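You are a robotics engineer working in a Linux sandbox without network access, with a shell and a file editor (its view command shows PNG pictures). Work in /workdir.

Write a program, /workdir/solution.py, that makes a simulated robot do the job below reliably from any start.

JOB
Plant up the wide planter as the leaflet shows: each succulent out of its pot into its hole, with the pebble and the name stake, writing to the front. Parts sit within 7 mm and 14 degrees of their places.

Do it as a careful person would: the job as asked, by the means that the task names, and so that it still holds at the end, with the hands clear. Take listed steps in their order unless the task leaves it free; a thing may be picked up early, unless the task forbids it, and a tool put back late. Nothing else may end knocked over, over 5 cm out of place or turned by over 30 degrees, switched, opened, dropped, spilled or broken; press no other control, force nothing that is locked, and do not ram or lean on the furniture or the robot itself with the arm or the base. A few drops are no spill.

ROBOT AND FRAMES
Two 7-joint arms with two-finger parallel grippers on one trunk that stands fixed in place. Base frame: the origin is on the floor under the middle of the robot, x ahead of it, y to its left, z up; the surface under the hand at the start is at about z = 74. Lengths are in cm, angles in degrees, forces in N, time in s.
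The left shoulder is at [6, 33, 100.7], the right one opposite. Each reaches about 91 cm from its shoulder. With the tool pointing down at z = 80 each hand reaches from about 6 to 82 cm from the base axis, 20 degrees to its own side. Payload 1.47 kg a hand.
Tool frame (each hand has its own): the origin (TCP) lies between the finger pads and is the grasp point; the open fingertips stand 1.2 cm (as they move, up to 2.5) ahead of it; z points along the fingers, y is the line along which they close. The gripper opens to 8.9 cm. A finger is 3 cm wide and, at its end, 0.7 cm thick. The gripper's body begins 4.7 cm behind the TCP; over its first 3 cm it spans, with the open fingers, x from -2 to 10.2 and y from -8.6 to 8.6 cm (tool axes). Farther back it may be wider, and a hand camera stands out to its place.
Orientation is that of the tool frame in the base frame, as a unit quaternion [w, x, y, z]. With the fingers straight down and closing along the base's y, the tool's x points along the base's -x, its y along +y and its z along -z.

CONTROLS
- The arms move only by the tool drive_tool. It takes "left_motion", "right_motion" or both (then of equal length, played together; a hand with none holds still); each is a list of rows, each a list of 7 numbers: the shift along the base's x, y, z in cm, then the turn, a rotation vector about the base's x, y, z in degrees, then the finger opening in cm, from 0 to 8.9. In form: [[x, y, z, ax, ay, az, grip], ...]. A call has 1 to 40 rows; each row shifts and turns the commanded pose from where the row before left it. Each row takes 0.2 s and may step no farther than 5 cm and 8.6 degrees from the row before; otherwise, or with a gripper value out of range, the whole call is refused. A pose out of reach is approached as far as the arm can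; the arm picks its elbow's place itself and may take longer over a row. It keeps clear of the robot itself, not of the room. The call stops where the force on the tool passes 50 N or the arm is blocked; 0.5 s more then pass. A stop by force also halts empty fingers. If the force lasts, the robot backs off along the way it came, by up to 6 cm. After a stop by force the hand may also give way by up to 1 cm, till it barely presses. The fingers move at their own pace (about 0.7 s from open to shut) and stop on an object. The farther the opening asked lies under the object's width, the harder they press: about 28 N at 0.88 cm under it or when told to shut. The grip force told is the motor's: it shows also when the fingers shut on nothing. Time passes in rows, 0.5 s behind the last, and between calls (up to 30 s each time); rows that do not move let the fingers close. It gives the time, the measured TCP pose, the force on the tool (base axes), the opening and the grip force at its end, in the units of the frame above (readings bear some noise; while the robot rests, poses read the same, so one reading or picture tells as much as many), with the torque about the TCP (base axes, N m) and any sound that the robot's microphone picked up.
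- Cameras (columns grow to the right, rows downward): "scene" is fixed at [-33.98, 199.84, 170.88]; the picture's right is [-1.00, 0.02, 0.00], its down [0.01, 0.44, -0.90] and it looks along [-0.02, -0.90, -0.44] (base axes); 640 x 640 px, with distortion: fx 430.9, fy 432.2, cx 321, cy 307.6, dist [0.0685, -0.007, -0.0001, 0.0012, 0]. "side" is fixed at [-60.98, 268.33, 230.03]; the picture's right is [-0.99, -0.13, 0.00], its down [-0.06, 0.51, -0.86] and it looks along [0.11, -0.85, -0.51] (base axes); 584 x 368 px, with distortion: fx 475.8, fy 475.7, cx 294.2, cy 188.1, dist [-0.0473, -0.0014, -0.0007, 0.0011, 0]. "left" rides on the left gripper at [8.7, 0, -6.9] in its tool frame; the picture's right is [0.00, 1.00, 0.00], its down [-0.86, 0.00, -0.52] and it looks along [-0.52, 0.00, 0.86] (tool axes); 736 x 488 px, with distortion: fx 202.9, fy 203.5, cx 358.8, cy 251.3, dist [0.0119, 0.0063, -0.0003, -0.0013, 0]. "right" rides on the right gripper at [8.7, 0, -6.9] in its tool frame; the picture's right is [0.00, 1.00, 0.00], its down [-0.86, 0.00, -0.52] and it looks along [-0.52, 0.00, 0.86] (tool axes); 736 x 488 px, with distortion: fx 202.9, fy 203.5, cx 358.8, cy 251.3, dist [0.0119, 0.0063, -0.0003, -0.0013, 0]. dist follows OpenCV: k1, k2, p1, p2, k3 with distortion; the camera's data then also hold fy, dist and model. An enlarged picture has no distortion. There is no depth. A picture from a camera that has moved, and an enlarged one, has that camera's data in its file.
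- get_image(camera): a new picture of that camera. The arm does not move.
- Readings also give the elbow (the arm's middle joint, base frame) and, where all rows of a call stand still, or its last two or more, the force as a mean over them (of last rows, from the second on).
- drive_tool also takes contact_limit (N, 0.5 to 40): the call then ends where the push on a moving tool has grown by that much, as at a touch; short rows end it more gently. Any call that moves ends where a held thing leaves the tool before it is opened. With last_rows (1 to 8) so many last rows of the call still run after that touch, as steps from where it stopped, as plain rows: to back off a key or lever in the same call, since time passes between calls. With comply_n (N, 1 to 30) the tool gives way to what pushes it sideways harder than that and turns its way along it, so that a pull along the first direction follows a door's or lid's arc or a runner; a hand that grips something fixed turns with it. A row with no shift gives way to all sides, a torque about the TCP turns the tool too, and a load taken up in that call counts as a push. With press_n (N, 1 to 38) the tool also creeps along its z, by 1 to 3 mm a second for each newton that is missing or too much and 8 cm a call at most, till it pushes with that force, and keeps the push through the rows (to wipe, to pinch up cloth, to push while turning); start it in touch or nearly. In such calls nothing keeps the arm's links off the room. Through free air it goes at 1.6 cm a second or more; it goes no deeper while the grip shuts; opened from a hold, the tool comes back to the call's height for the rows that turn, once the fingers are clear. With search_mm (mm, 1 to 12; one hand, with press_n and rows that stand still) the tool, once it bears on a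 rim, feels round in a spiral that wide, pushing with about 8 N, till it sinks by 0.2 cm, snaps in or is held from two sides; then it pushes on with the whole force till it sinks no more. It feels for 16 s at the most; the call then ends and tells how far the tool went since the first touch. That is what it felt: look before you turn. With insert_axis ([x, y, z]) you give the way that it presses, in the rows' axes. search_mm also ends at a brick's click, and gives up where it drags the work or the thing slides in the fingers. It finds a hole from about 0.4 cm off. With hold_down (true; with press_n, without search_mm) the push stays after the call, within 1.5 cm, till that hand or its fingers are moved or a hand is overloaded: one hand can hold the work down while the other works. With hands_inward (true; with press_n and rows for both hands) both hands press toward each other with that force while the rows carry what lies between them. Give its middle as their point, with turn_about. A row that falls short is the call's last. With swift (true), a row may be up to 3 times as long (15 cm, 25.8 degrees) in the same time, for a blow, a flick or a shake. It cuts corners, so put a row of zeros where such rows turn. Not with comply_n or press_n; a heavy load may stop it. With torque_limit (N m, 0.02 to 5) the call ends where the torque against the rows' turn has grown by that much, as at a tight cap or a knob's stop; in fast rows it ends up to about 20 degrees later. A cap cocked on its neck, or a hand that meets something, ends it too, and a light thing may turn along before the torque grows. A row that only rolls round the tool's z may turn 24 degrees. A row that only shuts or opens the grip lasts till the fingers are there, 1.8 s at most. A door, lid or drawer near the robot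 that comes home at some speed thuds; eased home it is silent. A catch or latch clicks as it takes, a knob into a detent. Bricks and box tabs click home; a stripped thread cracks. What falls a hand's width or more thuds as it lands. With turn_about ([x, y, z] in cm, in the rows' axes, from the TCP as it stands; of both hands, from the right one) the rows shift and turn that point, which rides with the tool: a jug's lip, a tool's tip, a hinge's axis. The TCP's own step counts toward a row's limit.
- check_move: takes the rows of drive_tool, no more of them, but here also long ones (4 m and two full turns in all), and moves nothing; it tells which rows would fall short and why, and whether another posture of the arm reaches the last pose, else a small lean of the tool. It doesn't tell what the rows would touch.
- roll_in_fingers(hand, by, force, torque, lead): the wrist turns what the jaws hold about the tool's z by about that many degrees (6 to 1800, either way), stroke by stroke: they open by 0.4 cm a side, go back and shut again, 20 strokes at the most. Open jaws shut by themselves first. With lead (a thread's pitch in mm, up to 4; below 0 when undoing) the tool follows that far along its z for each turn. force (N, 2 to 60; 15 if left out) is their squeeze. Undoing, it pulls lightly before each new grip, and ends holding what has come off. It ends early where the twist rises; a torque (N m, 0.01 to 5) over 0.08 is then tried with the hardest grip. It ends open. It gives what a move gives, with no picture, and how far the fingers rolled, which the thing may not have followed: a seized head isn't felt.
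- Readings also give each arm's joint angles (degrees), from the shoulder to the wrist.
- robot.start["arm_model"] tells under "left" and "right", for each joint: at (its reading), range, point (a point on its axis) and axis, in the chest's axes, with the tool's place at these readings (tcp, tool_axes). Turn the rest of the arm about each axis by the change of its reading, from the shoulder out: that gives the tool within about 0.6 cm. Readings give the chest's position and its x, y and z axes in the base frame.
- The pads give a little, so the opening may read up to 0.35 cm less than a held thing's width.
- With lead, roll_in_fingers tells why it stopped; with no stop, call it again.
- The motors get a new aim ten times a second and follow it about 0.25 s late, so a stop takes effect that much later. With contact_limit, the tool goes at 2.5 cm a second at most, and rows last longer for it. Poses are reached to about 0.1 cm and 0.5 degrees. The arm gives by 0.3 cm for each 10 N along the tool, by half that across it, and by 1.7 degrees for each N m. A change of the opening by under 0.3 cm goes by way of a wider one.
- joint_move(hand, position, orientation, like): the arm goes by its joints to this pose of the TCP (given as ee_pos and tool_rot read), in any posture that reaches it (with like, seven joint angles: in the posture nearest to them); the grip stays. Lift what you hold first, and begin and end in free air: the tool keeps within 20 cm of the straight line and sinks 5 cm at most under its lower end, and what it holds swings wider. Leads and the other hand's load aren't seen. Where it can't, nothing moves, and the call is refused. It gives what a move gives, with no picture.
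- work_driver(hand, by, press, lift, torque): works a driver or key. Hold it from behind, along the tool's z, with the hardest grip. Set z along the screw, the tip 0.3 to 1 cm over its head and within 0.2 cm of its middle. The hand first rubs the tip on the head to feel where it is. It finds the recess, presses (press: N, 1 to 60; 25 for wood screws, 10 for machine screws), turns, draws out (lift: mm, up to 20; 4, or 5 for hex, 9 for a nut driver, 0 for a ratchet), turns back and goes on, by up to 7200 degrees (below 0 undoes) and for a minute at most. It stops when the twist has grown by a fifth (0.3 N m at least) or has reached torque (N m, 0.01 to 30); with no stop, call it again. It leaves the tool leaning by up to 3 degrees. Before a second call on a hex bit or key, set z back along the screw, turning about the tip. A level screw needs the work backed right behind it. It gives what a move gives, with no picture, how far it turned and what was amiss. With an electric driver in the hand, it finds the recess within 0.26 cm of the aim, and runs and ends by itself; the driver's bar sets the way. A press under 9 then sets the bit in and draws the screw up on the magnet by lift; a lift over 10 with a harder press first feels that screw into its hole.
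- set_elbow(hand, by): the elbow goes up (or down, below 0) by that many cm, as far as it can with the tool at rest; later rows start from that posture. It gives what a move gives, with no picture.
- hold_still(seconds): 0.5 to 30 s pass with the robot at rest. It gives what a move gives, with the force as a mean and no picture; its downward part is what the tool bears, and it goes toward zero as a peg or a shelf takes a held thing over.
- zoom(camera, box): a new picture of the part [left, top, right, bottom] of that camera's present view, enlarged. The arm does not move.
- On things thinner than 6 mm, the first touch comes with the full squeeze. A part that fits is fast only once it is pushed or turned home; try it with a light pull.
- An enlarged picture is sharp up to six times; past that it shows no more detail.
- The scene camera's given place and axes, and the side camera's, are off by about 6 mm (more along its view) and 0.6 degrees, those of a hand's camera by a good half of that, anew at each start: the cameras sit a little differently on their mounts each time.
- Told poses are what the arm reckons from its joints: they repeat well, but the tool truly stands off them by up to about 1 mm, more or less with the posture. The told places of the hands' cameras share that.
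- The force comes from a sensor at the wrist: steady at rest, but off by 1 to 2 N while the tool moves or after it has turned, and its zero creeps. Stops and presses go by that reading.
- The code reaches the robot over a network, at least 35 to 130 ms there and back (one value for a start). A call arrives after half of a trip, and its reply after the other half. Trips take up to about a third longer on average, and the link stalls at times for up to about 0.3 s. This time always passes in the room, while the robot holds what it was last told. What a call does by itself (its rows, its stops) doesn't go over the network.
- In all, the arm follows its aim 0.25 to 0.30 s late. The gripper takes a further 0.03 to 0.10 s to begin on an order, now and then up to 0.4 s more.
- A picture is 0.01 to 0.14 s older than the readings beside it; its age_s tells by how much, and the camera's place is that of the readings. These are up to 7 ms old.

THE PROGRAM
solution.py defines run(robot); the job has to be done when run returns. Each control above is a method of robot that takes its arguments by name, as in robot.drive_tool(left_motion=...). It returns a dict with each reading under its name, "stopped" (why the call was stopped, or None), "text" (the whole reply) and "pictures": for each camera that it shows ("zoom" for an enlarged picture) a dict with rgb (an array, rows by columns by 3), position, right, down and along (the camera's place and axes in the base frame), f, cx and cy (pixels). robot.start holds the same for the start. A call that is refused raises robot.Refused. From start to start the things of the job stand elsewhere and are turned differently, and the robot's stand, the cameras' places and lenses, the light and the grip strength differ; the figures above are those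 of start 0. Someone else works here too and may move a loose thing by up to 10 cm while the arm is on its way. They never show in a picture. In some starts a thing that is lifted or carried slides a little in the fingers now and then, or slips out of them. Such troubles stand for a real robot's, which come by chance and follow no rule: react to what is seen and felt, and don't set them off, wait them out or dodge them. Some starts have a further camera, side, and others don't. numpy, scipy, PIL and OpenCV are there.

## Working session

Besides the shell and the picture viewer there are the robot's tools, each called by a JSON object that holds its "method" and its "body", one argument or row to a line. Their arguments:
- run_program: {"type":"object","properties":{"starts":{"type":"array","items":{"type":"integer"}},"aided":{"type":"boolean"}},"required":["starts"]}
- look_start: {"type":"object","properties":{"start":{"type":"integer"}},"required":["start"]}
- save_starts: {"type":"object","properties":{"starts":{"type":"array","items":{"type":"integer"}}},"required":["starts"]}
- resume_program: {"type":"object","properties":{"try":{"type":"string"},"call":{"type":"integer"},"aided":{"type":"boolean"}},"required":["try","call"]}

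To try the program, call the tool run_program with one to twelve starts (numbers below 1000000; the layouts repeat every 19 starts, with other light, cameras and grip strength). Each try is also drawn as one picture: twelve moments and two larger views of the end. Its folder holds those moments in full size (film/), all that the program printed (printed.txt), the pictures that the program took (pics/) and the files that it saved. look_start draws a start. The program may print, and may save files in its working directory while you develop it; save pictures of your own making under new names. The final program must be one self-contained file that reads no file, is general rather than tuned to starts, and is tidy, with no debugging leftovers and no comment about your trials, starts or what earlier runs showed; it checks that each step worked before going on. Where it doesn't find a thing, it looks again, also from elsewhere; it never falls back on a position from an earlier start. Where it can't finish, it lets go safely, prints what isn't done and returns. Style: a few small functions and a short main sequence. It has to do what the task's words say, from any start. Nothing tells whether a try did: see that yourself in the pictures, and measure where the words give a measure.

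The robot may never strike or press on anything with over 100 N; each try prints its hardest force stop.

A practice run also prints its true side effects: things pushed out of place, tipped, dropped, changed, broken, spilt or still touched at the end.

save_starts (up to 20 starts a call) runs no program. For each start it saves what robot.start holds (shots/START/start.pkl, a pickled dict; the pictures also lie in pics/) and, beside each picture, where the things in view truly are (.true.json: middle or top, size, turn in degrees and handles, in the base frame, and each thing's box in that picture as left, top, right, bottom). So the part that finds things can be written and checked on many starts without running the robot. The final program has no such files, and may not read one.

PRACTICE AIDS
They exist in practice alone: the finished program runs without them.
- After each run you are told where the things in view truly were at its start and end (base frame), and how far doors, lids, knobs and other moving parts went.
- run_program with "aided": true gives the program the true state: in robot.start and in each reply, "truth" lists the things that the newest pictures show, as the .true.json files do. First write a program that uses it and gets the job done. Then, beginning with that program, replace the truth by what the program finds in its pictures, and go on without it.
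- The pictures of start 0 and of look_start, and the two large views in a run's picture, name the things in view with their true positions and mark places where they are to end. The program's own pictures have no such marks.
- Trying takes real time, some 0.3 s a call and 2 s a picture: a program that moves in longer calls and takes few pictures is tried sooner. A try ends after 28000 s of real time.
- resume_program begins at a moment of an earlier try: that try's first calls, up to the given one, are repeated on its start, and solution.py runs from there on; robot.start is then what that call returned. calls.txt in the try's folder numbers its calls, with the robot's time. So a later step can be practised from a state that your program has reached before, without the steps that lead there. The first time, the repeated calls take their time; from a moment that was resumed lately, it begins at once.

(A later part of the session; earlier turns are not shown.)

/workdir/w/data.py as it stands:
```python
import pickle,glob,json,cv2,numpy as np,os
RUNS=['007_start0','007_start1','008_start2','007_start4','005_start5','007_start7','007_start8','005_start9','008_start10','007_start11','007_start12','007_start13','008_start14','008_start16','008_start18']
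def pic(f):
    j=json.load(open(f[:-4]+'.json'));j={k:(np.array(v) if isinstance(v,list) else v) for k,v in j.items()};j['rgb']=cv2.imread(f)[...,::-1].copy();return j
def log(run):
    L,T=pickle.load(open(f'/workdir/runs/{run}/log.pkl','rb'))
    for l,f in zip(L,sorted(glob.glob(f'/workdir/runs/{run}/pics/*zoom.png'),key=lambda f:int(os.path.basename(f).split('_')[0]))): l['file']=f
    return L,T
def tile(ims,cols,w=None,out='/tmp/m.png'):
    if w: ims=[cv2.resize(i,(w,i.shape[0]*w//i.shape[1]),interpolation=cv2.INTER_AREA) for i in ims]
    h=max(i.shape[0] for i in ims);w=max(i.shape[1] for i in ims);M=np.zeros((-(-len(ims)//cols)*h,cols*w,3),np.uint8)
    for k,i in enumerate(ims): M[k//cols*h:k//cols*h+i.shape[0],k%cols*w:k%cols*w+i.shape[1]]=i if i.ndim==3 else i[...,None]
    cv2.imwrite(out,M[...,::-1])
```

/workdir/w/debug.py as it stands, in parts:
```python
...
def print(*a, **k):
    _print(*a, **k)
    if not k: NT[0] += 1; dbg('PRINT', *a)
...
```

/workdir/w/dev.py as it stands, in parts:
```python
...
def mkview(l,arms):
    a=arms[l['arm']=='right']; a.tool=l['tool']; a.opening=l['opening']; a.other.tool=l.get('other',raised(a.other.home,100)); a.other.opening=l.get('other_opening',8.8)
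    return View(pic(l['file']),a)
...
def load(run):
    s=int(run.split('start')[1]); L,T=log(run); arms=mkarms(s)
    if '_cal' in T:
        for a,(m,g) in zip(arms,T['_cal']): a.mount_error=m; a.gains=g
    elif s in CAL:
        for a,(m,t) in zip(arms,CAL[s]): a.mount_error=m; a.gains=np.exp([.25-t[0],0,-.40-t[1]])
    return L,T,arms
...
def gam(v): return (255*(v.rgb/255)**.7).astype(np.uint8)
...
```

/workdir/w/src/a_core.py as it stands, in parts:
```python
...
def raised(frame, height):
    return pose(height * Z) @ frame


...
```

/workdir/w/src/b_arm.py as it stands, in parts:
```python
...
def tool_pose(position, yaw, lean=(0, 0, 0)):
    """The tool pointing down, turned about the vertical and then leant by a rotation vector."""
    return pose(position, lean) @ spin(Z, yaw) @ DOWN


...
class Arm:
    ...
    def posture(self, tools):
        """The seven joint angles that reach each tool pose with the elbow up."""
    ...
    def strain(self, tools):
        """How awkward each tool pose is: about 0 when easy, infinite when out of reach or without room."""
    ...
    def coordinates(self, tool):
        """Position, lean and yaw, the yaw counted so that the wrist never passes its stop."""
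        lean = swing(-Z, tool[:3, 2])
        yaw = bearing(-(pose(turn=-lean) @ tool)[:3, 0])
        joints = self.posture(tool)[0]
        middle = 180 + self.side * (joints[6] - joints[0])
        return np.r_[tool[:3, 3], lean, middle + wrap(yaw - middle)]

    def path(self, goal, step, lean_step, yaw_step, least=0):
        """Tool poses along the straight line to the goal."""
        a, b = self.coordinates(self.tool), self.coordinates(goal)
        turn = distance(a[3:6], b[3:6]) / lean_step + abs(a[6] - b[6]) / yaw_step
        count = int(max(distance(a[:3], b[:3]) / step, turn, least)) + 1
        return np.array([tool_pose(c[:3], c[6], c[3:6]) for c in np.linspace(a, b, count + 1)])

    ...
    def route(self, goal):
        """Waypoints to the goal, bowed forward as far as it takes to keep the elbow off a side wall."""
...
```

```bash
cd /workdir/w; cat src/f_work.py
```

```text
# ---------------------------------------------------------------- planning

RELEASE = 0.9
REGRIP = 3
MOVES = 12


def lowest(tools, opening):
    """The height of the fingertips' lowest corner at each tool pose."""
    return tools[:, 2, 3] + fingertip(opening) * tools[:, 2, 2] - 1.5 * abs(tools[:, 2, 0])


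def effort(arm, opening, tools, heights):
    """How bad each tool pose is for taking up or setting down: awkward, leaning or close to other things."""
    lean = angle_between(tools[:, :3, 2], -Z)
    cost = arm.strain(tools) + 0.3 * arm.strain(raised(tools, 14)) + (lean / 35) ** 2 + (tools[:, 2, 1] / 0.2) ** 2
    cost[lean > 75] = np.inf
    hand = np.vstack([block(low, high, 1.6) for low, high in hand_boxes(opening)])
    usable = np.isfinite(cost)
    points = carry(tools[usable], hand)
    under = tuple(np.moveaxis(cells(points), -1, 0))
    for width, gap, weight in (1, 0, 0.5), (3, 0, 0.15), (5, 0.3, 0.04):
        depth = ndimage.maximum_filter(heights, width)[under] + gap - points[..., 2]
        cost[usable] += weight * depth.clip(0, 1).sum(1)
    return cost


def destinations(scene, part, arm):
    """Where a part may go next, with the effort left from there: its place, or somewhere to be gripped anew."""
    seat, spot, heights = scene.planter @ part.seat, scene.free_spot(part, arm), scene.heights(part)

    def easiest(tools):
        return min(effort(hand, part.grips[0].width + RELEASE, tools, heights).min() for hand in scene.arms)

    later = easiest(seat @ part.grips[0].grasps) + REGRIP
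    places = [(seat @ spin(Z, turn), 0.4 * bool(turn % 90)) for turn in part.turns] + [(seat @ spin(Z, 180), later)]
    later += 2 * part.set_downs
    for yaw in range(0, 360, 30):
        ground = pose(spot, yaw * Z)
        righting = REGRIP + 2 + easiest(ground @ lying(2.4) @ grasps([0, 180], [-45, 45]))
        places += [(ground @ rest, later if upright(rest) else later + righting) for rest in part.rests]
    return places


def best_goals(scene, part, arm, width, grasps):
    """For each tool pose in the part's frame, the best of the destinations and the effort that it takes."""
    goals, penalties = map(np.array, zip(*destinations(scene, part, arm)))
    heights = scene.heights(part)
    costs = np.array([effort(arm, width + RELEASE, goal @ grasps, heights) for goal in goals]) + penalties[:, None]
    into_the_soil = lowest(grasps, width) < part.sinks - part.foot - 0.5
    costs[np.outer(scene.in_planter(goals[:, :3, 3]), into_the_soil)] = np.inf
    return goals[costs.argmin(0)], costs.min(0)


def reaches(scene, part, grip):
    """The tool poses of a grip on the resting part, raised so that the fingertips clear what it rests on."""
    ground = BENCH + SOIL * scene.in_planter(part.frame[:3, 3])
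    level, bottom = part.frame[2, 3], max(part.corners(part.frame)[:, 2].min(), ground)
    tools = part.frame @ grip.grasps
    too_low = max(level - part.grip_depth, bottom + 0.3 * (level - bottom)) - lowest(tools, grip.width)
    tools[:, 2, 3] += np.maximum(too_low, 0)
    return tools[too_low < 2.2]


def choose_grasp(scene, part, tried):
    """The arm, grip and tool pose of the best way to take the part up and bring it on."""
    options = []
    for arm, grip in itertools.product(scene.arms, part.grips):
        tools = reaches(scene, part, grip)
        cost = effort(arm, grip.opening, tools, scene.heights(part))
        for tool in tried:
            cost += 5 * (abs(tools[:, :3, 1] @ tool[:3, 1]) > 0.9) * (distance(tools[:, :3, 3], tool[:3, 3]) < 1.5)
        tools, cost = tools[np.isfinite(cost)], cost[np.isfinite(cost)]
        cost += best_goals(scene, part, arm, grip.width, np.linalg.inv(part.frame) @ tools)[1]
        options += [(total, arm, grip, tool) for total, tool in zip(cost, tools) if np.isfinite(total)]
    if not options:
        raise Trouble("it is out of reach")
    return min(options, key=lambda option: option[0])[1:]


# ---------------------------------------------------------------- handling

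def check_hold(arm):
    if not arm.holds():
        raise Trouble("it left the fingers")


def let_go(arm):
    arm.set_grip(arm.opening + RELEASE)
    arm.rise()


def pick_up(part, arm, grip, tool):
    """Grips the part, after a last look that it still is where it was."""
    arm.other.park()
    arm.set_grip(grip.opening)
    arm.travel(arm.aloft(raised(tool, 5)))
    if part.cover(part.frame, [arm.snap(part.frame[:3, 3], 9)]) < 0.2:
        raise Trouble("it has moved")
    arm.move(raised(tool, 2), contact_limit=4)
    flat = np.ptp(part.corners(part.frame)[:, 2]) < 1.8  # then the fingertips feel for the ground
    if not arm.move(raised(tool, -0.7 * flat), 0.3, contact_limit=3):
        if not arm.is_at(tool, 0.8):
            raise Trouble("the fingers met something")
        arm.move(raised(arm.tool, -0.1 if flat else 0.25))
    arm.set_grip(0)
    if not 0.55 * grip.width < arm.opening < grip.width + 1:
        let_go(arm)
        raise Trouble("the fingers did not get hold of it")
    arm.load = part.foot


def inspect(scene, part, arm, grasp):
    """Turns the part before the other hand's camera, low over the bare bench; gives the tool's pose in its frame."""
    spot = scene.free_spot(part, arm) + (part.foot + 5) * Z
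    pairs = np.array([[tool_pose(spot, yaw), tool_pose(spot, -yaw)] for yaw in (30, -30, 150, -150)])
    first, second = min(pairs, key=lambda pair: arm.strain(pair).sum() + arm.roll_to(pair)[0] / 90)
    arm.travel(first)
    middle = spot - 4 * Z
    views = [arm.other.look(middle, [-28, -20 * arm.side, 22], 9).relative_to(arm.tool)]
    arm.swing_to(second)
    views += [hand.snap(middle, 9).relative_to(arm.tool) for hand in scene.arms]
    arm.other.park()
    frame = part.fit(part.solids_held, views, np.linalg.inv(grasp))
    if agreement(part.solids_held, frame, views, frame[:3, 3]) < 1:
        raise Trouble("it does not show in the fingers")
    return np.linalg.inv(frame)


def insert(arm, part, tool, slack):
    """Lowers the part into its hole, feeling for it nearby if it lands on the soil; tells whether it went in."""
    for shift in part.probes:
        seated = pose(shift * X) @ tool
        arm.move(raised(seated, part.sinks + 0.5), contact_limit=4)
        arm.move(raised(seated, -0.6), 0.2, contact_limit=3)
        check_hold(arm)
        if arm.tool[2, 3] - tool[2, 3] < slack:
            return True
        arm.move(raised(seated, max(part.sinks, arm.tool[2, 3] - tool[2, 3]) + 0.5), 1)
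    return False


def bring(scene, part, arm):
    """Takes a held part to its place or, if it has to be gripped anew, to the bench."""
    grasp, width = np.linalg.inv(part.frame) @ arm.tool, arm.opening
    arm.rise()
    check_hold(arm)
    for again in scene.in_planter(part.frame[:3, 3]) or abs(arm.opening - width) > 0.15, True, True, True:
        if again and not isinstance(part, Pebble):  # the fingers hide the pebble
            grasp = inspect(scene, part, arm, grasp)
        [goal], [cost] = best_goals(scene, part, arm, arm.opening, grasp[None])
        if not np.isfinite(cost):
            raise Trouble("it sits too askew in the fingers")
        if not scene.in_planter(goal[:3, 3]):
            arm.travel(raised(goal @ grasp, 2.5))
            arm.move(raised(goal @ grasp, -1), 0.2, contact_limit=3)
            part.set_downs += 1
            break
        arm.travel(raised(goal @ grasp, part.sinks + 7))
        scene.check_planter([arm.snap(scene.planter[:3, 3] + RIM * Z, 30)])
        if insert(arm, part, goal @ grasp, part.slack + again * 0.25 * part.sinks):
            break
    else:
        scene.known = False
        raise Trouble("it does not go in")
    part.frame = goal
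    let_go(arm)


def carry_aside(scene, part, arm):
    arm.other.park()
    arm.travel(tool_pose(scene.free_spot(part, arm) + 12.5 * Z, arm.coordinates(arm.tool)[6]))


def free_hands(scene, part):
    """Has a hand that is still shut set its load down on the bench and open; notes where to look for the part."""
    for arm in scene.arms:
        if arm.holds():
            attempt(part.name, carry_aside, scene, part, arm)
        if arm.holds():
            arm.move(raised(arm.tool, BENCH + 2.5 - arm.tool[2, 3]), 0.4, contact_limit=3)
        if arm.grip == 0:
            part.frame = pose([*arm.tool[:2, 3], BENCH + 5])
            let_go(arm)


# ---------------------------------------------------------------- the job

def advance(scene, part, tried):
    """Looks where the part is and, unless it is in its place, takes it one move on."""
    if not scene.known:
        scene.survey()
        scene.find_planter()
    scene.find(part)
    if not part.done and scene.in_planter(part.frame[:3, 3]):
        scene.review([part])
    if not part.done:
        arm, grip, tool = choose_grasp(scene, part, tried)
        tried.append(tool)
        pick_up(part, arm, grip, tool)
        tried.clear()
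        scene.take_off_map(part)
        bring(scene, part, arm)


def plant_up(scene):
    """Works on each part in turn until it is seen in its place."""
    for part in scene.parts:
        tried = []
        for _ in range(MOVES):
            if not part.done:
                attempt(part.name, advance, scene, part, tried)
                attempt(part.name, free_hands, scene, part)


def run(robot):
    scene = Scene(robot)
    for arm in scene.arms:
        attempt("start", arm.swing_to, tool_pose(arm.tool[:3, 3], 180))
    plant_up(scene)
    if scene.known:
        attempt("last check", scene.review, scene.parts)
    plant_up(scene)
    for arm in scene.arms:
        attempt("end", arm.park)
    missing = [part.name for part in scene.parts if not part.done]
    print("Not done: " + ", ".join(missing) if missing else "All parts are in place.")
```

```bash
cd /workdir/w; cat debug.py; cat sh2.sh show.sh build.sh rp.py; ls ../runs | tail -12
```

```text
# ---- DEBUG
import pickle, time, sys
LOG, T = [], {}
np.set_printoptions(precision=2, suppress=True)
FH = open('dbg.txt', 'w')
def dbg(*a): print(len(LOG), *a, file=FH, flush=True)
def _err(part, F):
    t = T.get(part.name)
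    if not t: return '%s tilt %.0f' % (F[:3, 3], angle_between(F[:3, 2], Z))
    return '%s err %s tilt %.0f/%d yaw %.0f' % (F[:3, 3].round(1), carry(F, [0, 0, t['size'][2] / 2 - part.foot]) - t['centre'], angle_between(F[:3, 2], Z), t['tilt'], wrap(bearing(F[:3, 0]) - t['yaw'] - 90, 360 if 'stake' in part.name else 90))
def _wrap(owner, name, after):
    f = getattr(owner, name) if owner else globals()[name]
    def g(*a, **k):
        try: r = f(*a, **k)
        except Trouble as e: raise
        after(r, *a); return r
    if owner: setattr(owner, name, g)
    else: globals()[name] = g
def _tag():
    f = sys._getframe(); names = []
    while f: names.append(f.f_code.co_name); part = f.f_locals.get('part'); f = f.f_back; names += ['@' + part.name] if isinstance(part, Part) else []
    return next((n for n in names if n in ('survey', 'find_planter', 'find_near', 'pick_up', 'inspect', 'bring', 'advance', 'review')), ''), next((n[1:] for n in names if n[0] == '@'), '')
_wrap(View, '__init__', lambda r, v, pic, arm: LOG.append(dict(tag=_tag()[0], part=_tag()[1], arm=arm.name, tool=arm.tool, opening=arm.opening, other=arm.other.tool, other_opening=arm.other.opening, T=dict(T))))
_wrap(Scene, 'survey', lambda r, s: dbg('survey ends', [a.bench_end for a in s.arms], [a.gains / a.gains[1] for a in s.arms]))
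_wrap(Scene, 'find_planter', lambda r, s: dbg('planter', s.planter[:2, 3], round(bearing(s.planter[:3, 0]), 2), T.get('wide planter', {}).get('centre')))
_wrap(Part, 'cover', lambda r, p, F, vs: (LOG[-1].update(F=F, n=len(vs)), _tag()[0] == 'pick_up' and FH.write('  cover %.2f ' % r)))
_wrap(Part, 'fit', lambda r, p, s, vs, g: _tag()[0] == 'inspect' and (lambda F: (LOG[-1].update(F=F, n=2, G=r), dbg('  held %.1f' % agreement(s, r, vs, r[:3, 3]), _err(p, F))))(next(a.tool for a in SC[0].arms if a.grip == 0) @ r))
_wrap(Scene, 'find_near', lambda r, s, p, pt: p.done or dbg(p.name[:6].upper(), _err(p, p.frame) if r else 'not at %s' % pt, p.grip_depth))
def _seat(r, p, seat, vs):
    F = refine(p.solids_seated, seat, vs, p.wobble); LOG[-1].update(F=F, n=len(vs))
    dbg('  seated', p.name[:6], r, F[:3, 3] - seat[:3, 3], np.array([np.divide(*p.pixels(carry(F, c), vs) + 1e-6) for c, _ in p.solids_seated]), T.get(p.name, {}).get('foot_top_z'))
_wrap(Part, 'sits_at', _seat)
_wrap(Stake, 'writing', lambda r, *a: dbg('  writing %.4f' % r))
_wrap(None, 'choose_grasp', lambda r, s, p, t: (LOG[-1].update(H=s.heights(p).astype(np.float16), pick=r[2]), dbg('  grasp', r[0].name, r[1].width, r[0].coordinates(r[2]).round(1), effort(r[0], r[1].opening, r[2][None], s.heights(p)))))
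_wrap(Arm, 'set_grip', lambda r, a, g: g == 0 and dbg('  gripped', a.opening))
_wrap(None, 'inspect', lambda r, s, p, a, g: dbg('  slid', (r @ np.linalg.inv(g))[:3, 3], turn_between(g, r).round(), a.opening))
_wrap(None, 'best_goals', lambda r, s, p, a, w, g: len(g) == 1 and dbg('  goal', a.coordinates(r[0][0] @ g[0]).round(1), r[1]))
_wrap(None, 'insert', lambda r, a, p, t, s: dbg('  insert', r, a.tool[:3, 3] - t[:3, 3]))
EL = {}
SC, TM, ST, NT, LIMIT = [], {}, [0], [0], [3000, 7]
_print = print
def print(*a, **k):
    _print(*a, **k)
    if not k: NT[0] += 1; dbg('PRINT', *a)
_wrap(Scene, 'check_planter', lambda r, s, vs: dbg('  rim %.2f' % (lambda rim: votes(vs, 'red', rim).sum() / votes(vs, 'any', rim).sum())(carry(s.planter, ring(RIM_INSIDE + 0.2, RIM - 0.3, 120)))))
_wrap(Part, 'likeness', lambda r, *a: FH.write('  like %.1f' % r))
_wrap(Scene, '__init__', lambda r, s, robot: SC.append(s))
_run = run
def run(robot):
    T.update({t['name']: t for t in robot.start.get('truth', [])})
    for n in ('left', 'right'):
        if n not in robot.start.setdefault('pictures', {}): robot.start['pictures'][n] = robot.get_image(camera=n)['pictures'][n]
    class P:
        start, Refused = robot.start, robot.Refused
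        def __getattr__(s, k):
            def f(**kw):
                if time.time() - t0 > LIMIT[0] or NT[0] > LIMIT[1]: raise SystemError('abort')
                t1 = time.time()
                try: r = getattr(robot, k)(**kw)
                except robot.Refused as e: dbg('REFUSED', k, str(e)[:150]); raise
                T.update({t['name']: t for t in r.get('truth', [])})
                TM.setdefault(k + ('c' if 'contact_limit' in kw else ''), []).append((time.time() - t1, r.get('time', ST[0]) - ST[0])); ST[0] = r.get('time', ST[0])
                if 'right_elbow' in r:
                    q = r['right_joint angles']; e = r['right_elbow'][1] - 9 * np.cos(np.radians(q[0] + q[2])) - 6
                    if e < EL.get(k, [0])[0]: EL[k] = round(e, 1), len(LOG), np.round(q)
                    EL['q3'] = max(EL.get('q3', 0), abs(q[2]))
                if r['stopped'] or 'out of reach' in r['text']:
                    h = kw.get('hand') or next(iter(kw)).split('_')[0]
                    dbg('    stop', k, kw.get('contact_limit'), r.get(h + '_ee_pos'), str(r['stopped'])[28:130].replace('the force on the tool changed by as much as was asked', 'touch').split('; the comm')[0], [l[-90:] for l in r['text'].split('\n') if 'reach' in l] or '')
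                return r
            return f
    t0 = time.time()
    try: _run(P())
    finally:
        dbg('real', round(time.time() - t0), 'cpu', round(time.process_time()), {k: (len(v), np.sum(v, 0).round()) for k, v in TM.items()})
        s = SC[0]; dbg('elbow', EL)
        T['_cal'] = [(a.mount_error, a.gains) for a in s.arms]; T['_planter'] = s.planter
        pickle.dump((LOG, T), open('log.pkl', 'wb'))
sh /workdir/w/show.sh $1 | sed 's/ grasp \(.\)[a-z]* [0-9.]* \[[^]]*\]/ \1/; s/goal \[[^]]*\]/goal/g; s/ok:\(.\) \[[^]]*\] \[[^]]*\]/ok:\1/g; s/\[array.*//'
cd /workdir; for d in runs/$1*; do echo $d; cat $d/dbg.txt | grep -v "^[0-9]* *stop drive_tool 3 .*touch\| rim \| elbow\| real " | sed -e 's/  */ /g; s/\[ /[/g; s/ \]/]/g; s/np.float64//g; s/like //g; s/\.\([] ]\)/\1/g; s/\([ [-]\)0\./\1./g; s/^[0-9]* \(gr\|go\|ins\|sl\|wr\|se\)/+\1/; s/^ cover/+cov/; s/\(insert [A-Za-z]* \[[^]]*\]\).*/\1/; s/insert True.*/in/; s/seated \(.\).* True/ok:\1/; s/ None$//' | cut -c1-150 | tr '\n' '~' | sed 's/~+/ /g' | tr '~' '\n'; done
cd /workdir; if [ "$1" = final ]; then cat w/src/*.py > solution.py; else cat w/src/*.py w/debug.py > solution.py; fi; python -m py_compile solution.py; wc -l w/src/*.py | tail -1
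# replay the planner on a logged run: rp(run, index after the four views)
from dev import *
def rp(run,i):
    L,T,arms=load(run); s=Scene.__new__(Scene); s.arms=arms; s.planter=T['_planter']; s.parts=leaflet(); c=s.planter[:3,3]
    s.on_bench=(GROUND[...,0]>29)&(abs(GROUND[...,1]-c[1])<61); s.filled=np.ones(SPACE.shape[:3],bool)
    s.carve([mkview(l,arms) for l in L[:14]]); p=next(p for p in s.parts if p.name==L[i-1]['part']); vs=[mkview(l,arms) for l in L[i-4:i]]
    for q in s.parts[:s.parts.index(p)]: q.done=True
    s.carve(vs); assert s.identify(p,vs,s.patches(p,vs,distance(GROUND[...,:2],L[i-1]['F'][:2,3])<9)[:3])
    for a in arms: a.bench_end=a.side*max(52,a.side*c[1]+61); a.tool=a.home; a.back=c[0]+20
    return s,p
if __name__=='__main__':
    s,p=rp(sys.argv[1],int(sys.argv[2]))
    print([np.isnan([c for _,c in destinations(s,p,a)]).sum() for a in s.arms],[s.free_spot(p,a) for a in s.arms])
    a,g,t=choose_grasp(s,p,[]); print(a.name,a.coordinates(t))
030_start5
031_start3
032_start103
032_start110
033_start122
033_start125
034_start123
034_start127
034_start132
035_start115
035_start146
035_start151
```

```bash
cd /workdir/runs; ls 035_start115 035_start146; cat 035_start115/printed.txt | cut -c1-260 | head -60; grep -n -i "refus" 035_start115/calls.txt | cut -c1-400 | head -30
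```

```text
035_start115:
calls.txt
dbg.txt
film
film.png
log.pkl
pics
printed.txt
solution.py

035_start146:
calls.txt
dbg.txt
film
film.png
log.pkl
pics
printed.txt
solution.py
dwarf aloe: the right hand was stopped on its way
dwarf aloe: the right hand was stopped on its way
All parts are in place.
```

```bash
cd /workdir/runs; grep -n "DWARF\|REFUSED\|PRINT\|stop" 035_start115/dbg.txt | cut -c1-300 | head -70; sed -n '/DWARF/,$p' 035_start115/dbg.txt | cut -c1-240 | head -50
```

```text
9:20     stop drive_tool 3 [65.94, 0.0, 83.71] ): touch 
17:28     stop drive_tool 3 [65.73, 6.98, 83.74] d): touch 
26:36     stop drive_tool 3 [59.35, -3.79, 84.27] ): touch 
29:  like 10.4  like 10.442 DWARF  [41.05 17.56 76.23] tilt 88 1.8
33:43 REFUSED joint_move it found no way there; nothing moved
34:43 REFUSED joint_move it found no way there; nothing moved
35:43 REFUSED joint_move it found no way there; nothing moved
36:43     stop drive_tool None [48.54, 11.16, 96.24]  [' row 6 (row 6: joint 7 at its end (1 is at the shoulder); short by 0.3 cm and 2.0 degrees)']
37:43 PRINT dwarf aloe: the right hand was stopped on its way
38:43 REFUSED joint_move it found no way there; nothing moved
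39:43 REFUSED joint_move it found no way there; nothing moved
40:43     stop drive_tool None [48.41, 10.78, 96.28]  [' row 1 (row 1: joint 7 at its end (1 is at the shoulder); short by 2.3 cm and 5.0 degrees)']
41:43 PRINT dwarf aloe: the right hand was stopped on its way
42:43     stop drive_tool 3 [48.25, 10.88, 86.22] d): touch 
43:47 DWARF  not at [48.25 10.88 79.  ] 1.8
45:  like 9.8  like 9.857 DWARF  [34.41 10.81 76.34] tilt 86 1.8
49:58 REFUSED joint_move it found no way there; nothing moved
51:59     stop drive_tool 3 [58.67, 3.64, 83.78] d): touch 
56:  like 9.2  like 9.263 DWARF  [55.73  3.18 83.65] tilt 62 1.8
65:72     stop drive_tool 3 [59.45, 3.63, 83.47] d): touch 
73:80     stop drive_tool 3 [59.34, 10.87, 83.55] d): touch 
82:88     stop drive_tool 3 [69.94, 3.73, 89.89] ): touch 
83:88     stop drive_tool 3 [70.03, 3.65, 89.91] ): touch 
84:88     stop drive_tool 3 [69.72, 3.63, 86.92] d): touch 
93:96     stop drive_tool 3 [49.37, 3.55, 83.09] ): touch 
101:104     stop drive_tool 3 [52.89, -0.09, 83.68] ): touch 
109:112     stop drive_tool 3 [51.95, 7.14, 83.43] d): touch 
123:118 PRINT All parts are in place.
  like 10.4  like 10.442 DWARF  [41.05 17.56 76.23] tilt 88 1.8
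42   grasp right 4.6 [ 40.5  17.2  77.2  26.8 -51.2   0.  208.8] [3.64]
  cover 0.81 43   gripped 4.03
43   goal [ 58.5   3.6  83.7  -0.1 -30.1   0.  360.2] [1.2]
43 REFUSED joint_move it found no way there; nothing moved
43 REFUSED joint_move it found no way there; nothing moved
43 REFUSED joint_move it found no way there; nothing moved
43     stop drive_tool None [48.54, 11.16, 96.24]  [' row 6 (row 6: joint 7 at its end (1 is at the shoulder); short by 0.3 cm and 2.0 degrees)']
43 PRINT dwarf aloe: the right hand was stopped on its way
43 REFUSED joint_move it found no way there; nothing moved
43 REFUSED joint_move it found no way there; nothing moved
43     stop drive_tool None [48.41, 10.78, 96.28]  [' row 1 (row 1: joint 7 at its end (1 is at the shoulder); short by 2.3 cm and 5.0 degrees)']
43 PRINT dwarf aloe: the right hand was stopped on its way
43     stop drive_tool 3 [48.25, 10.88, 86.22] d): touch 
47 DWARF  not at [48.25 10.88 79.  ] 1.8
53 survey ends [np.float64(78.0), np.float64(-58.0)] [array([1.  , 1.  , 0.97]), array([1.05, 1.  , 0.93])]
  like 9.8  like 9.857 DWARF  [34.41 10.81 76.34] tilt 86 1.8
57   grasp right 4.6 [ 34.1  10.2  77.3  50.2 -24.6   0.  247. ] [3.34]
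  cover 0.79 58   gripped 4.03
58   goal [ 58.6   3.6  83.8   0.1 -29.9   0.  360.4] [1.19]
58 REFUSED joint_move it found no way there; nothing moved
59   rim 0.81
59     stop drive_tool 3 [58.67, 3.64, 83.78] d): touch 
59   insert True [ 0.09  0.05 -0.03]
61   seated dwarf  False [ 265.47   76.8  -478.4 ] [0.] None
62   seated dwarf  False [-0.68  3.33 -8.6 ] [0.31] None
63   seated dwarf  False [  1.59   3.44 -13.05] [0.2] None
  like 9.2  like 9.263 DWARF  [55.73  3.18 83.65] tilt 62 1.8
67   rim 0.89
67   seated dwarf  False [  6.24   8.93 -25.62] [0.27] None
67   grasp right 4.6 [ 55.3   3.3  84.6  -6.7 -32.1   0.  335.1] [1.3]
  cover 0.55 68   gripped 5.39
71   held 15.1 [37.53 -7.55 85.15] tilt 8
71   slid [-0.18 -0.23 -0.57] [ -3. -23.  -3.] 4.87
71   goal [ 59.3   3.6  83.6   2.   -7.4   0.  176.7] [1.15]
72   rim 0.86
72     stop drive_tool 3 [59.45, 3.63, 83.47] d): touch 
72   insert True [ 0.11  0.03 -0.15]
74   seated dwarf  True [ 0.11 -0.12  0.27] [0.77] None
  like 5.3  like 5.378 GOLDEN [ 73.07 -21.78  80.58] tilt 0 1.8
78   grasp right 4.6 [ 72.9 -21.8  81.4   3.6  -9.3   0.  201.2] [0.1]
  cover 0.71 79   gripped 4.23
79   goal [ 59.3  10.9  83.8  -0.1 -10.    0.  180.1] [0.61]
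80   rim 0.77
80     stop drive_tool 3 [59.34, 10.87, 83.55] d): touch 
80   insert True [ 0.08 -0.01 -0.22]
82   seated golden True [ 0.16 -0.1   0.17] [0.78] None
  like 0.5  like 1.8  like 1.8  like 1.886   writing 0.0550
86 NAME S [ 55.29 -34.38  83.36] tilt 4 1.8
86   grasp right 4.4 [ 55.1 -34.4  84.3   0.4 -15.6   0.  180.1] [0.58]
```

```bash
cd /workdir/runs; head -5 035_start115/calls.txt | cut -c1-400; wc -l 035_start115/calls.txt
```

```text
1 4.3 s joint_move
2 8.5 s joint_move
3 10.4 s joint_move
4 13.3 s joint_move
5 13.4 s zoom
426 035_start115/calls.txt
```

```bash
cd /workdir/w; cat dev.py; ls ../runs/035_start115/pics | sed -n '80,130p' | tr '\n' ' '
```

```text
import glob,pickle,os,time,sys
for f in sorted(glob.glob('/workdir/w/src/*.py')): exec(compile(open(f).read(),f,'exec'))
from data import *
np.set_printoptions(precision=2,suppress=True,linewidth=160)
def mkarms(s):
    class R: start=pickle.load(open(f'/workdir/shots/{s%19}/start.pkl','rb'))
    arms=[Arm(R,'left'),Arm(R,'right')]; arms[0].other,arms[1].other=arms[::-1]; return arms
def mkview(l,arms):
    a=arms[l['arm']=='right']; a.tool=l['tool']; a.opening=l['opening']; a.other.tool=l.get('other',raised(a.other.home,100)); a.other.opening=l.get('other_opening',8.8)
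    return View(pic(l['file']),a)
CAL=pickle.load(open('/workdir/w/cal.pkl','rb')) if os.path.exists('/workdir/w/cal.pkl') else {}
def load(run):
    s=int(run.split('start')[1]); L,T=log(run); arms=mkarms(s)
    if '_cal' in T:
        for a,(m,g) in zip(arms,T['_cal']): a.mount_error=m; a.gains=g
    elif s in CAL:
        for a,(m,t) in zip(arms,CAL[s]): a.mount_error=m; a.gains=np.exp([.25-t[0],0,-.40-t[1]])
    return L,T,arms
N=['white ghost plant','coppertone sedum','purple aeonium','dwarf aloe','pink echeveria','blue chalk senecio','golden sedum']
def draw(v,solids,F,im=None,col=(0,255,255)):
    im=v.rgb.copy() if im is None else im
    for c,_ in solids: cv2.polylines(im,[cv2.convexHull((v.project(carry(F,c))*16).astype(np.int32))],True,col,1,cv2.LINE_AA,4)
    return im
def crop(v,im,P,r,out=300):
    uv=v.project(np.array(P)); k=out/2/(r*v.f/carry(v.inverse,P)[2]); return cv2.warpAffine(im,np.array([[k,0,out/2-k*uv[0]],[0,k,out/2-k*uv[1]]]),(out,out))
def classes(v,colour):
    im=np.full(v.rgb.shape,128,np.uint8)*v.clear[...,None]
    for k,c in (('wood',(200,170,90)),('red',(200,0,0)),('dark',(40,40,140)),('pale',(255,255,255)),(colour,(0,200,0))): im[v.mask(k)>0]=c
    return im
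def gam(v): return (255*(v.rgb/255)**.7).astype(np.uint8)
PARTS={p.name:p for p in leaflet()}
142_zoom.png 150_zoom.json 150_zoom.png 152_zoom.json 152_zoom.png 156_zoom.json 156_zoom.png 158_zoom.json 158_zoom.png 160_zoom.json 160_zoom.png 162_zoom.json 162_zoom.png 169_zoom.json 169_zoom.png 190_zoom.json 190_zoom.png 192_zoom.json 192_zoom.png 194_zoom.json 194_zoom.png 197_zoom.json 197_zoom.png 199_zoom.json 199_zoom.png 201_zoom.json 201_zoom.png 203_zoom.json 203_zoom.png 207_zoom.json 207_zoom.png 210_zoom.json 210_zoom.png 212_zoom.json 212_zoom.png 215_zoom.json 215_zoom.png 217_zoom.json 217_zoom.png 219_zoom.json 219_zoom.png 222_zoom.json 222_zoom.png 228_zoom.json 228_zoom.png 239_zoom.json 239_zoom.png 247_zoom.json 247_zoom.png 249_zoom.json 249_zoom.png 
```

```bash
cd /workdir/w; cat data.py | head -40; cat > /tmp/a.py <<'E'
from dev import *
L,T,arms=load('035_start115')
ims=[cv2.resize(gam(mkview(L[i],arms)),(552,366)) for i in (42,57,58,59,60,62)]
tile(ims,3)
E
PYTHONPATH=. python /tmp/a.py
```

```text
import pickle,glob,json,cv2,numpy as np,os
RUNS=['007_start0','007_start1','008_start2','007_start4','005_start5','007_start7','007_start8','005_start9','008_start10','007_start11','007_start12','007_start13','008_start14','008_start16','008_start18']
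def pic(f):
    j=json.load(open(f[:-4]+'.json'));j={k:(np.array(v) if isinstance(v,list) else v) for k,v in j.items()};j['rgb']=cv2.imread(f)[...,::-1].copy();return j
def log(run):
    L,T=pickle.load(open(f'/workdir/runs/{run}/log.pkl','rb'))
    for l,f in zip(L,sorted(glob.glob(f'/workdir/runs/{run}/pics/*zoom.png'),key=lambda f:int(os.path.basename(f).split('_')[0]))): l['file']=f
    return L,T
def tile(ims,cols,w=None,out='/tmp/m.png'):
    if w: ims=[cv2.resize(i,(w,i.shape[0]*w//i.shape[1]),interpolation=cv2.INTER_AREA) for i in ims]
    h=max(i.shape[0] for i in ims);w=max(i.shape[1] for i in ims);M=np.zeros((-(-len(ims)//cols)*h,cols*w,3),np.uint8)
    for k,i in enumerate(ims): M[k//cols*h:k//cols*h+i.shape[0],k%cols*w:k%cols*w+i.shape[1]]=i if i.ndim==3 else i[...,None]
    cv2.imwrite(out,M[...,::-1])Traceback (most recent call last):
  File "/tmp/a.py", line 1, in <module>
    from dev import *
  File "/workdir/w/dev.py", line 2, in <module>
    for f in sorted(glob.glob('/workdir/w/src/*.py')): exec(compile(open(f).read(),f,'exec'))
                                                       ~~~~^^^^^^^^^^^^^^^^^^^^^^^^^^^^^^^^^^
  File "/workdir/w/src/a_core.py", line 9, in <module>
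    import cv2
ModuleNotFoundError: No module named 'cv2'
```

View /tmp/m.png

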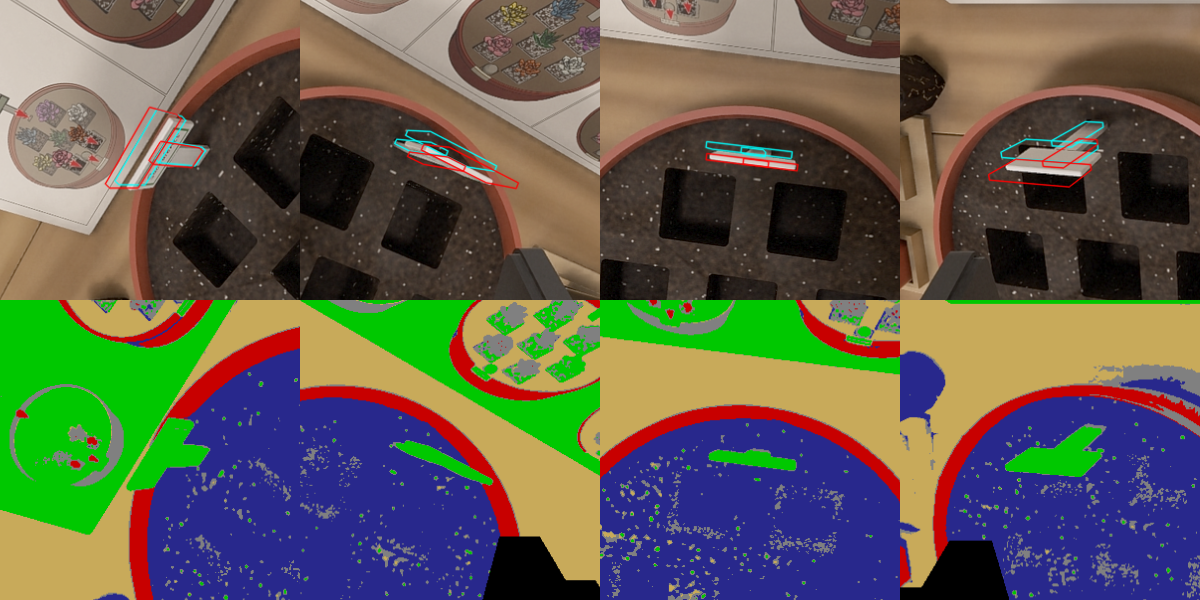

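```bash
cd /workdir/w; cp /tmp/a.py t1.py; python t1.py
```

```text
(no output)
```

View /tmp/m.png

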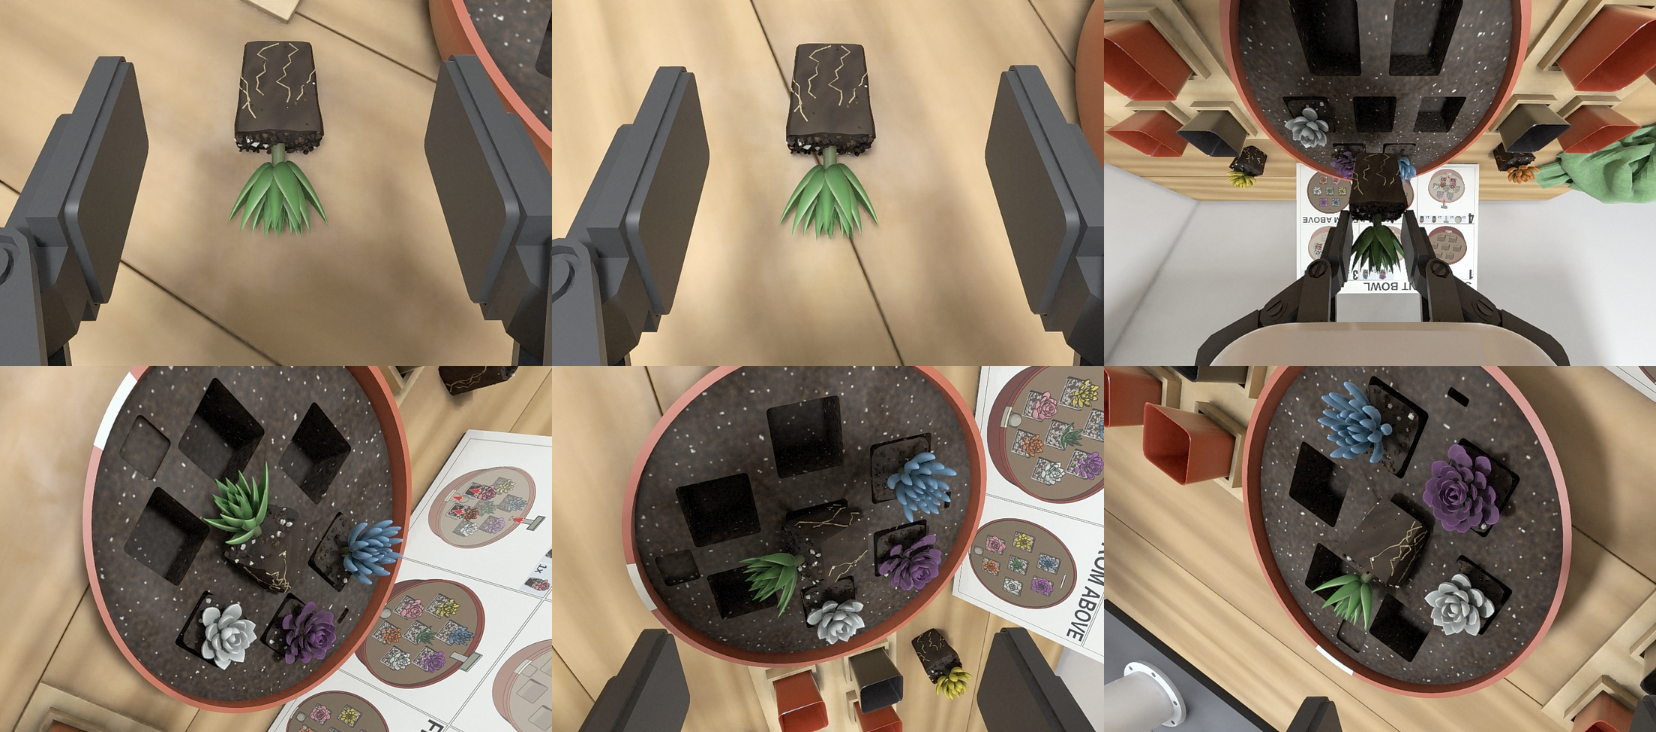

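```bash
cd /workdir/w; cat > t1.py <<'E'
from dev import *
L,T,arms=load('035_start115')
a=arms[1]
m=pickle.load(open('/workdir/shots/1/start.pkl','rb'))['arm_model']['right']; print(m['range'])
for p0,y,l in (([40.5,17.2,96.3],208.8,(26.8,-51.2,0)),([34.1,10.2,96.3],247,(50.2,-24.6,0))):
    a.tool=tool_pose(p0,y,l); a.joints=a.posture(a.tool)[0]; a.grip=0; a.opening=4; a.load=6.8;a.bench_end=-58
    print('low',a.posture(raised(a.tool,-19)),a.posture(raised(a.tool,-10)))
    goal=tool_pose([58.5,3.6,96.3],360.2,(0,-30,0))
    for t in a.path(goal,3,30,90): print(a.coordinates(t),a.posture(t)[0],a.strain(t[None]))
    print('route'); 
    for t in a.route(goal): print(a.coordinates(t),a.posture(t)[0])
    print('goal low',a.posture(raised(goal,-12.5)))
E
python t1.py; sed -n 168,192p ../runs/035_start115/calls.txt; cat ../runs/035_start115/pics/169_zoom.json
```

```text
[[-175.0, 175.0], [-116.0, 118.0], [-175.0, 175.0], [-3.0, 181.0], [-175.0, 175.0], [-95.0, 178.0], [-175.0, 175.0]]
low [[ 73.89  50.14   0.   115.29  54.75 -48.47 -15.22]] [[ 75.13  36.22   0.   117.88  65.71 -43.18 -29.23]]
[ 40.5  17.2  96.3  26.8 -51.2   0.  208.8] [ 59.59   9.32   0.   121.27 -97.38  26.88 115.48] [1.45]
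[ 42.75  15.5   96.3   23.45 -48.55   0.   227.73] [ 55.67   9.1    0.   120.93 -88.87  23.75  85.53] [1.22]
[ 45.    13.8   96.3   20.1  -45.9    0.   246.65] [ 52.23   9.18   0.   120.51 -78.67  21.86  54.07] [1.04]
[ 47.25  12.1   96.3   16.75 -43.25   0.   265.58] [ 49.34   9.59   0.   119.7  -67.81  21.44  22.18] [0.79]
[ 49.5  10.4  96.3  13.4 -40.6   0.  284.5] [ 46.94  10.36   0.   118.18 -57.34  22.58  -9.16] [0.48]
[ 51.75   8.7   96.3   10.05 -37.95   0.   303.42] [ 44.87  11.57   0.   115.78 -47.97  25.15 -39.38] [0.19]
[ 54.     7.    96.3    6.7  -35.3    0.   322.35] [ 42.95  13.27   0.   112.4  -40.27  28.89 -68.02] [0.04]
[ 56.25   5.3   96.3    3.35 -32.65   0.   341.27] [ 41.08  15.52   0.   108.05 -34.45  33.53 -94.98] [0.]
[ 58.5   3.6  96.3   0.  -30.    0.  360.2] [  39.21   18.32    0.    102.79  -30.28   38.81 -120.49] [0.26]
route
[ 49.5   10.4   96.3   27.94 -28.     0.   290.93] [ 44.94   9.21   0.   124.89   0.     6.34 -65.99]
[ 58.5   3.6  96.3   0.  -30.    0.  360.2] [  39.21   18.32    0.    102.79  -30.28   38.81 -120.49]
goal low [[  37.33   29.54    0.    106.74  -44.16   25.75 -105.6 ]]
low [[ 52.45  40.01   0.   145.95   0.   -61.33  -9.58]] [[ 52.45  18.98   0.   152.88   0.   -47.23  -9.58]]
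[ 34.1  10.2  96.3  50.2 -24.6   0.  247. ] [ 52.45  -2.84  -0.   154.17  -0.   -26.7   -9.58] [0.4]
[ 36.81   9.47  96.3   44.62 -25.2    0.   259.58] [ 50.3   -3.68  -0.   150.45   0.   -17.57 -25.49] [0.67]
[ 39.52   8.73  96.3   39.04 -25.8    0.   272.16] [ 48.55  -3.37  -0.   146.1    0.    -9.25 -41.1 ] [0.92]
[ 42.23   8.    96.3   33.47 -26.4    0.   284.73] [ 47.13  -2.11  -0.   141.24   0.    -1.67 -56.39] [1.15]
[ 44.94   7.27  96.3   27.89 -27.     0.   297.31] [ 45.98  -0.04  -0.   135.96  -0.     5.26 -71.34] [0.99]
[ 47.66   6.53  96.3   22.31 -27.6    0.   309.89] [ 45.02   2.7    0.   130.31   0.    11.66 -85.99] [0.73]
[ 50.37   5.8   96.3   16.73 -28.2    0.   322.47] [ 41.45   5.92   0.   123.79 -18.02  18.85 -85.62] [0.45]
[ 53.08   5.07  96.3   11.16 -28.8    0.   335.04] [ 40.38   9.61   0.   117.15 -22.98  25.58 -96.3 ] [0.18]
[ 55.79   4.33  96.3    5.58 -29.4    0.   347.62] [  39.68   13.75    0.    110.17  -26.9    32.23 -108.05] [0.]
[ 58.5   3.6  96.3   0.  -30.    0.  360.2] [  39.21   18.32    0.    102.79  -30.28   38.81 -120.49] [0.26]
route
[ 46.3    6.9   96.3   26.08 -26.34   0.   304.03] [ 44.72   1.24   0.   133.19   0.     8.5  -79.31]
[ 58.5   3.6  96.3   0.  -30.    0.  360.2] [  39.21   18.32    0.    102.79  -30.28   38.81 -120.49]
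goal low [[  37.33   29.54    0.    106.74  -44.16   25.75 -105.6 ]]
168 321.7 s joint_move
169 323.3 s joint_move
170 324.5 s drive_tool
171 324.6 s zoom
172 326.6 s joint_move
173 326.7 s zoom
174 329.3 s joint_move
175 329.4 s zoom
176 334.6 s joint_move
177 338.3 s joint_move
178 338.4 s zoom
179 341.9 s joint_move
180 342.0 s zoom
181 343.4 s joint_move
182 343.5 s zoom
183 345.1 s joint_move
184 345.2 s zoom
185 353.7 s joint_move
186 355.2 s joint_move
187 356.2 s drive_tool
188 357.9 s joint_move
189 360.3 s joint_move
190 360.4 s zoom
191 366.1 s drive_tool
192 368.2 s drive_tool
{"position": [39.18, 16.83, 103.03], "right": [0.4727, -0.8812, 0.0156], "down": [-0.7838, -0.4285, -0.4496], "along": [0.4029, 0.2002, -0.8931], "f": 675.5, "cx": 366.5, "cy": -40.6, "age_s": 0.024}
```

```bash
cd /workdir/w; sed -n 188,206p ../runs/035_start115/calls.txt; sed -n 238,262p ../runs/035_start115/calls.txt; grep -c REFUSED ../runs/0[23]*/dbg.txt | grep -v ":0"; ls; grep -l "def fk" *.py
```

```text
188 357.9 s joint_move
189 360.3 s joint_move
190 360.4 s zoom
191 366.1 s drive_tool
192 368.2 s drive_tool
193 369.4 s drive_tool
194 372.6 s drive_tool
195 377.1 s joint_move
196 379.3 s joint_move
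197 381.2 s joint_move
198 382.4 s drive_tool
199 382.5 s zoom
200 385.7 s drive_tool
201 391.8 s drive_tool
202 392.8 s drive_tool
203 394.6 s drive_tool
204 396.5 s joint_move
205 397.7 s drive_tool
206 397.8 s zoom
238 457.6 s joint_move
239 457.7 s zoom
240 457.8 s zoom
241 460.6 s joint_move
242 464.8 s drive_tool
243 466.1 s joint_move
244 467.7 s joint_move
245 468.8 s drive_tool
246 468.9 s zoom
247 472.2 s drive_tool
248 478.5 s drive_tool
249 479.5 s drive_tool
250 481.3 s drive_tool
251 483.6 s joint_move
252 484.8 s drive_tool
253 484.9 s zoom
254 487.4 s joint_move
255 487.4 s zoom
256 490.9 s joint_move
257 491.0 s zoom
258 494.0 s joint_move
259 494.1 s zoom
260 495.6 s joint_move
261 495.7 s zoom
262 497.1 s joint_move
../runs/024_start5/dbg.txt:1
../runs/029_start5/dbg.txt:2
../runs/031_start3/dbg.txt:2
../runs/033_start122/dbg.txt:2
../runs/035_start115/dbg.txt:6
ba.py
base.py
build.sh
cal.pkl
cam.py
collect.py
data.py
debug.py
dev.py
drop.py
e1.py
ed.py
ev1.py
ev2.py
exp1.py
exp2.py
exp3.py
exp4.py
exp5.py
fing.py
fk.py
mont.py
mount0.npy
pb.py
pb2.py
pb3.py
pb4.py
pb5.py
pb6.py
plan.py
rp.py
sh2.sh
show.sh
sim.py
src
st.py
st2.py
t.py
t1.py
t2.py
tr.py
up.py
vh.py
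vi.py
fk.py
```

```bash
cd /workdir/w; cat fk.py; grep zoom ../runs/035_start115/calls.txt | sed -n '43p;44p;58p;59p'; sed -n 146,168p ../runs/035_start115/calls.txt; grep -B3 -A1 REFUSED ../runs/024_start5/dbg.txt ../runs/029_start5/dbg.txt ../runs/031_start3/dbg.txt ../runs/033_start122/dbg.txt | cut -c1-200
```

```text
import numpy as np,pickle
from scipy.spatial.transform import Rotation as Rot
M=pickle.load(open('/workdir/shots/0/start.pkl','rb'))['arm_model']
def fk(h,q):
    m=M[h];T=np.eye(4);P=[]
    for a,p,ax,x in zip(m['at'],m['point'],m['axis'],q):
        P.append(T[:3,:3]@p+T[:3,3]);R=Rot.from_rotvec(np.array(ax)*(x-a),degrees=True).as_matrix();A=np.eye(4);A[:3,:3]=R;A[:3,3]=p-R@p;T=T@A
    P.append(T[:3,:3]@m['tcp']+T[:3,3]);return np.array(P)+[0,0,100.7]
141 266.8 s zoom
155 303.8 s zoom
190 360.4 s zoom
199 382.5 s zoom
146 282.3 s drive_tool
147 285.0 s drive_tool
148 286.8 s drive_tool
149 292.8 s drive_tool
150 293.8 s drive_tool
151 295.3 s drive_tool
152 299.0 s joint_move
153 300.6 s joint_move
154 303.7 s joint_move
155 303.8 s zoom
156 306.3 s joint_move
157 306.4 s zoom
158 307.7 s joint_move
159 307.8 s zoom
160 310.2 s joint_move
161 310.3 s zoom
162 315.3 s joint_move
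163 315.4 s zoom
164 317.5 s joint_move
165 317.6 s zoom
166 319.6 s joint_move
167 319.7 s zoom
168 321.7 s joint_move
../runs/024_start5/dbg.txt-37   grasp left [ 52.8  21.2  84.5 -34.6 -13.    0.  299.5] [1.65]
../runs/024_start5/dbg.txt-  cover 0.72 38   gripped 4.32
../runs/024_start5/dbg.txt-38   goal [ 57.8  15.9  83.3   0.1 -60.    0.  180. ] [3.95]
../runs/024_start5/dbg.txt:38 REFUSED joint_move it found no way there; nothing moved
../runs/024_start5/dbg.txt-39   rim 0.94
--
../runs/029_start5/dbg.txt-0   gripped 4.39
../runs/029_start5/dbg.txt-0 [ 46.61 -10.    75.64   0.   130.    -0.   360.  ] [inf]
../runs/029_start5/dbg.txt:0 REFUSED joint_move it found no way there; nothing moved
../runs/029_start5/dbg.txt:0 REFUSED joint_move it found no way there; nothing moved
../runs/029_start5/dbg.txt-0     stop drive_tool None [49.91, -18.39, 97.96]  ['s far as the arm can: row 4 (row 4: the arm is stretched; short by 0.5 cm and 5.0 degrees)']
--
../runs/031_start3/dbg.txt-  like 0.0  like 0.0  like 0.0  like 0.057 NAME S not at [ 80.5 -14.5  80. ] 1.8
../runs/031_start3/dbg.txt-63 survey ends [np.float64(78.0), np.float64(-52.01)] [array([0.98, 1.  , 0.95]), array([0.95, 1.  , 0.97])]
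../runs/031_start3/dbg.txt-  like 0.0  like 0.0  like 0.0  like 0.067 NAME S not at [66. 58. 78.] 1.8
../runs/031_start3/dbg.txt:67 REFUSED joint_move it found no way there; nothing moved
../runs/031_start3/dbg.txt:67 REFUSED joint_move it found no way there; nothing moved
../runs/031_start3/dbg.txt-71 NAME S not at [24.  43.5 84. ] 1.8
--
../runs/033_start122/dbg.txt-47   grasp right 4.6 [ 44.2  12.6  77.4   9.1 -24.4   0.  379.8] [1.23]
../runs/033_start122/dbg.txt-  cover 0.64 48   gripped 4.28
../runs/033_start122/dbg.txt-48   goal [ 63.3  -6.4  83.4   0.3 -59.7   0.  180.2] [4.77]
../runs/033_start122/dbg.txt:48 REFUSED joint_move it found no way there; nothing moved
../runs/033_start122/dbg.txt:48 REFUSED joint_move it found no way there; nothing moved
../runs/033_start122/dbg.txt-49   rim 1.00
```

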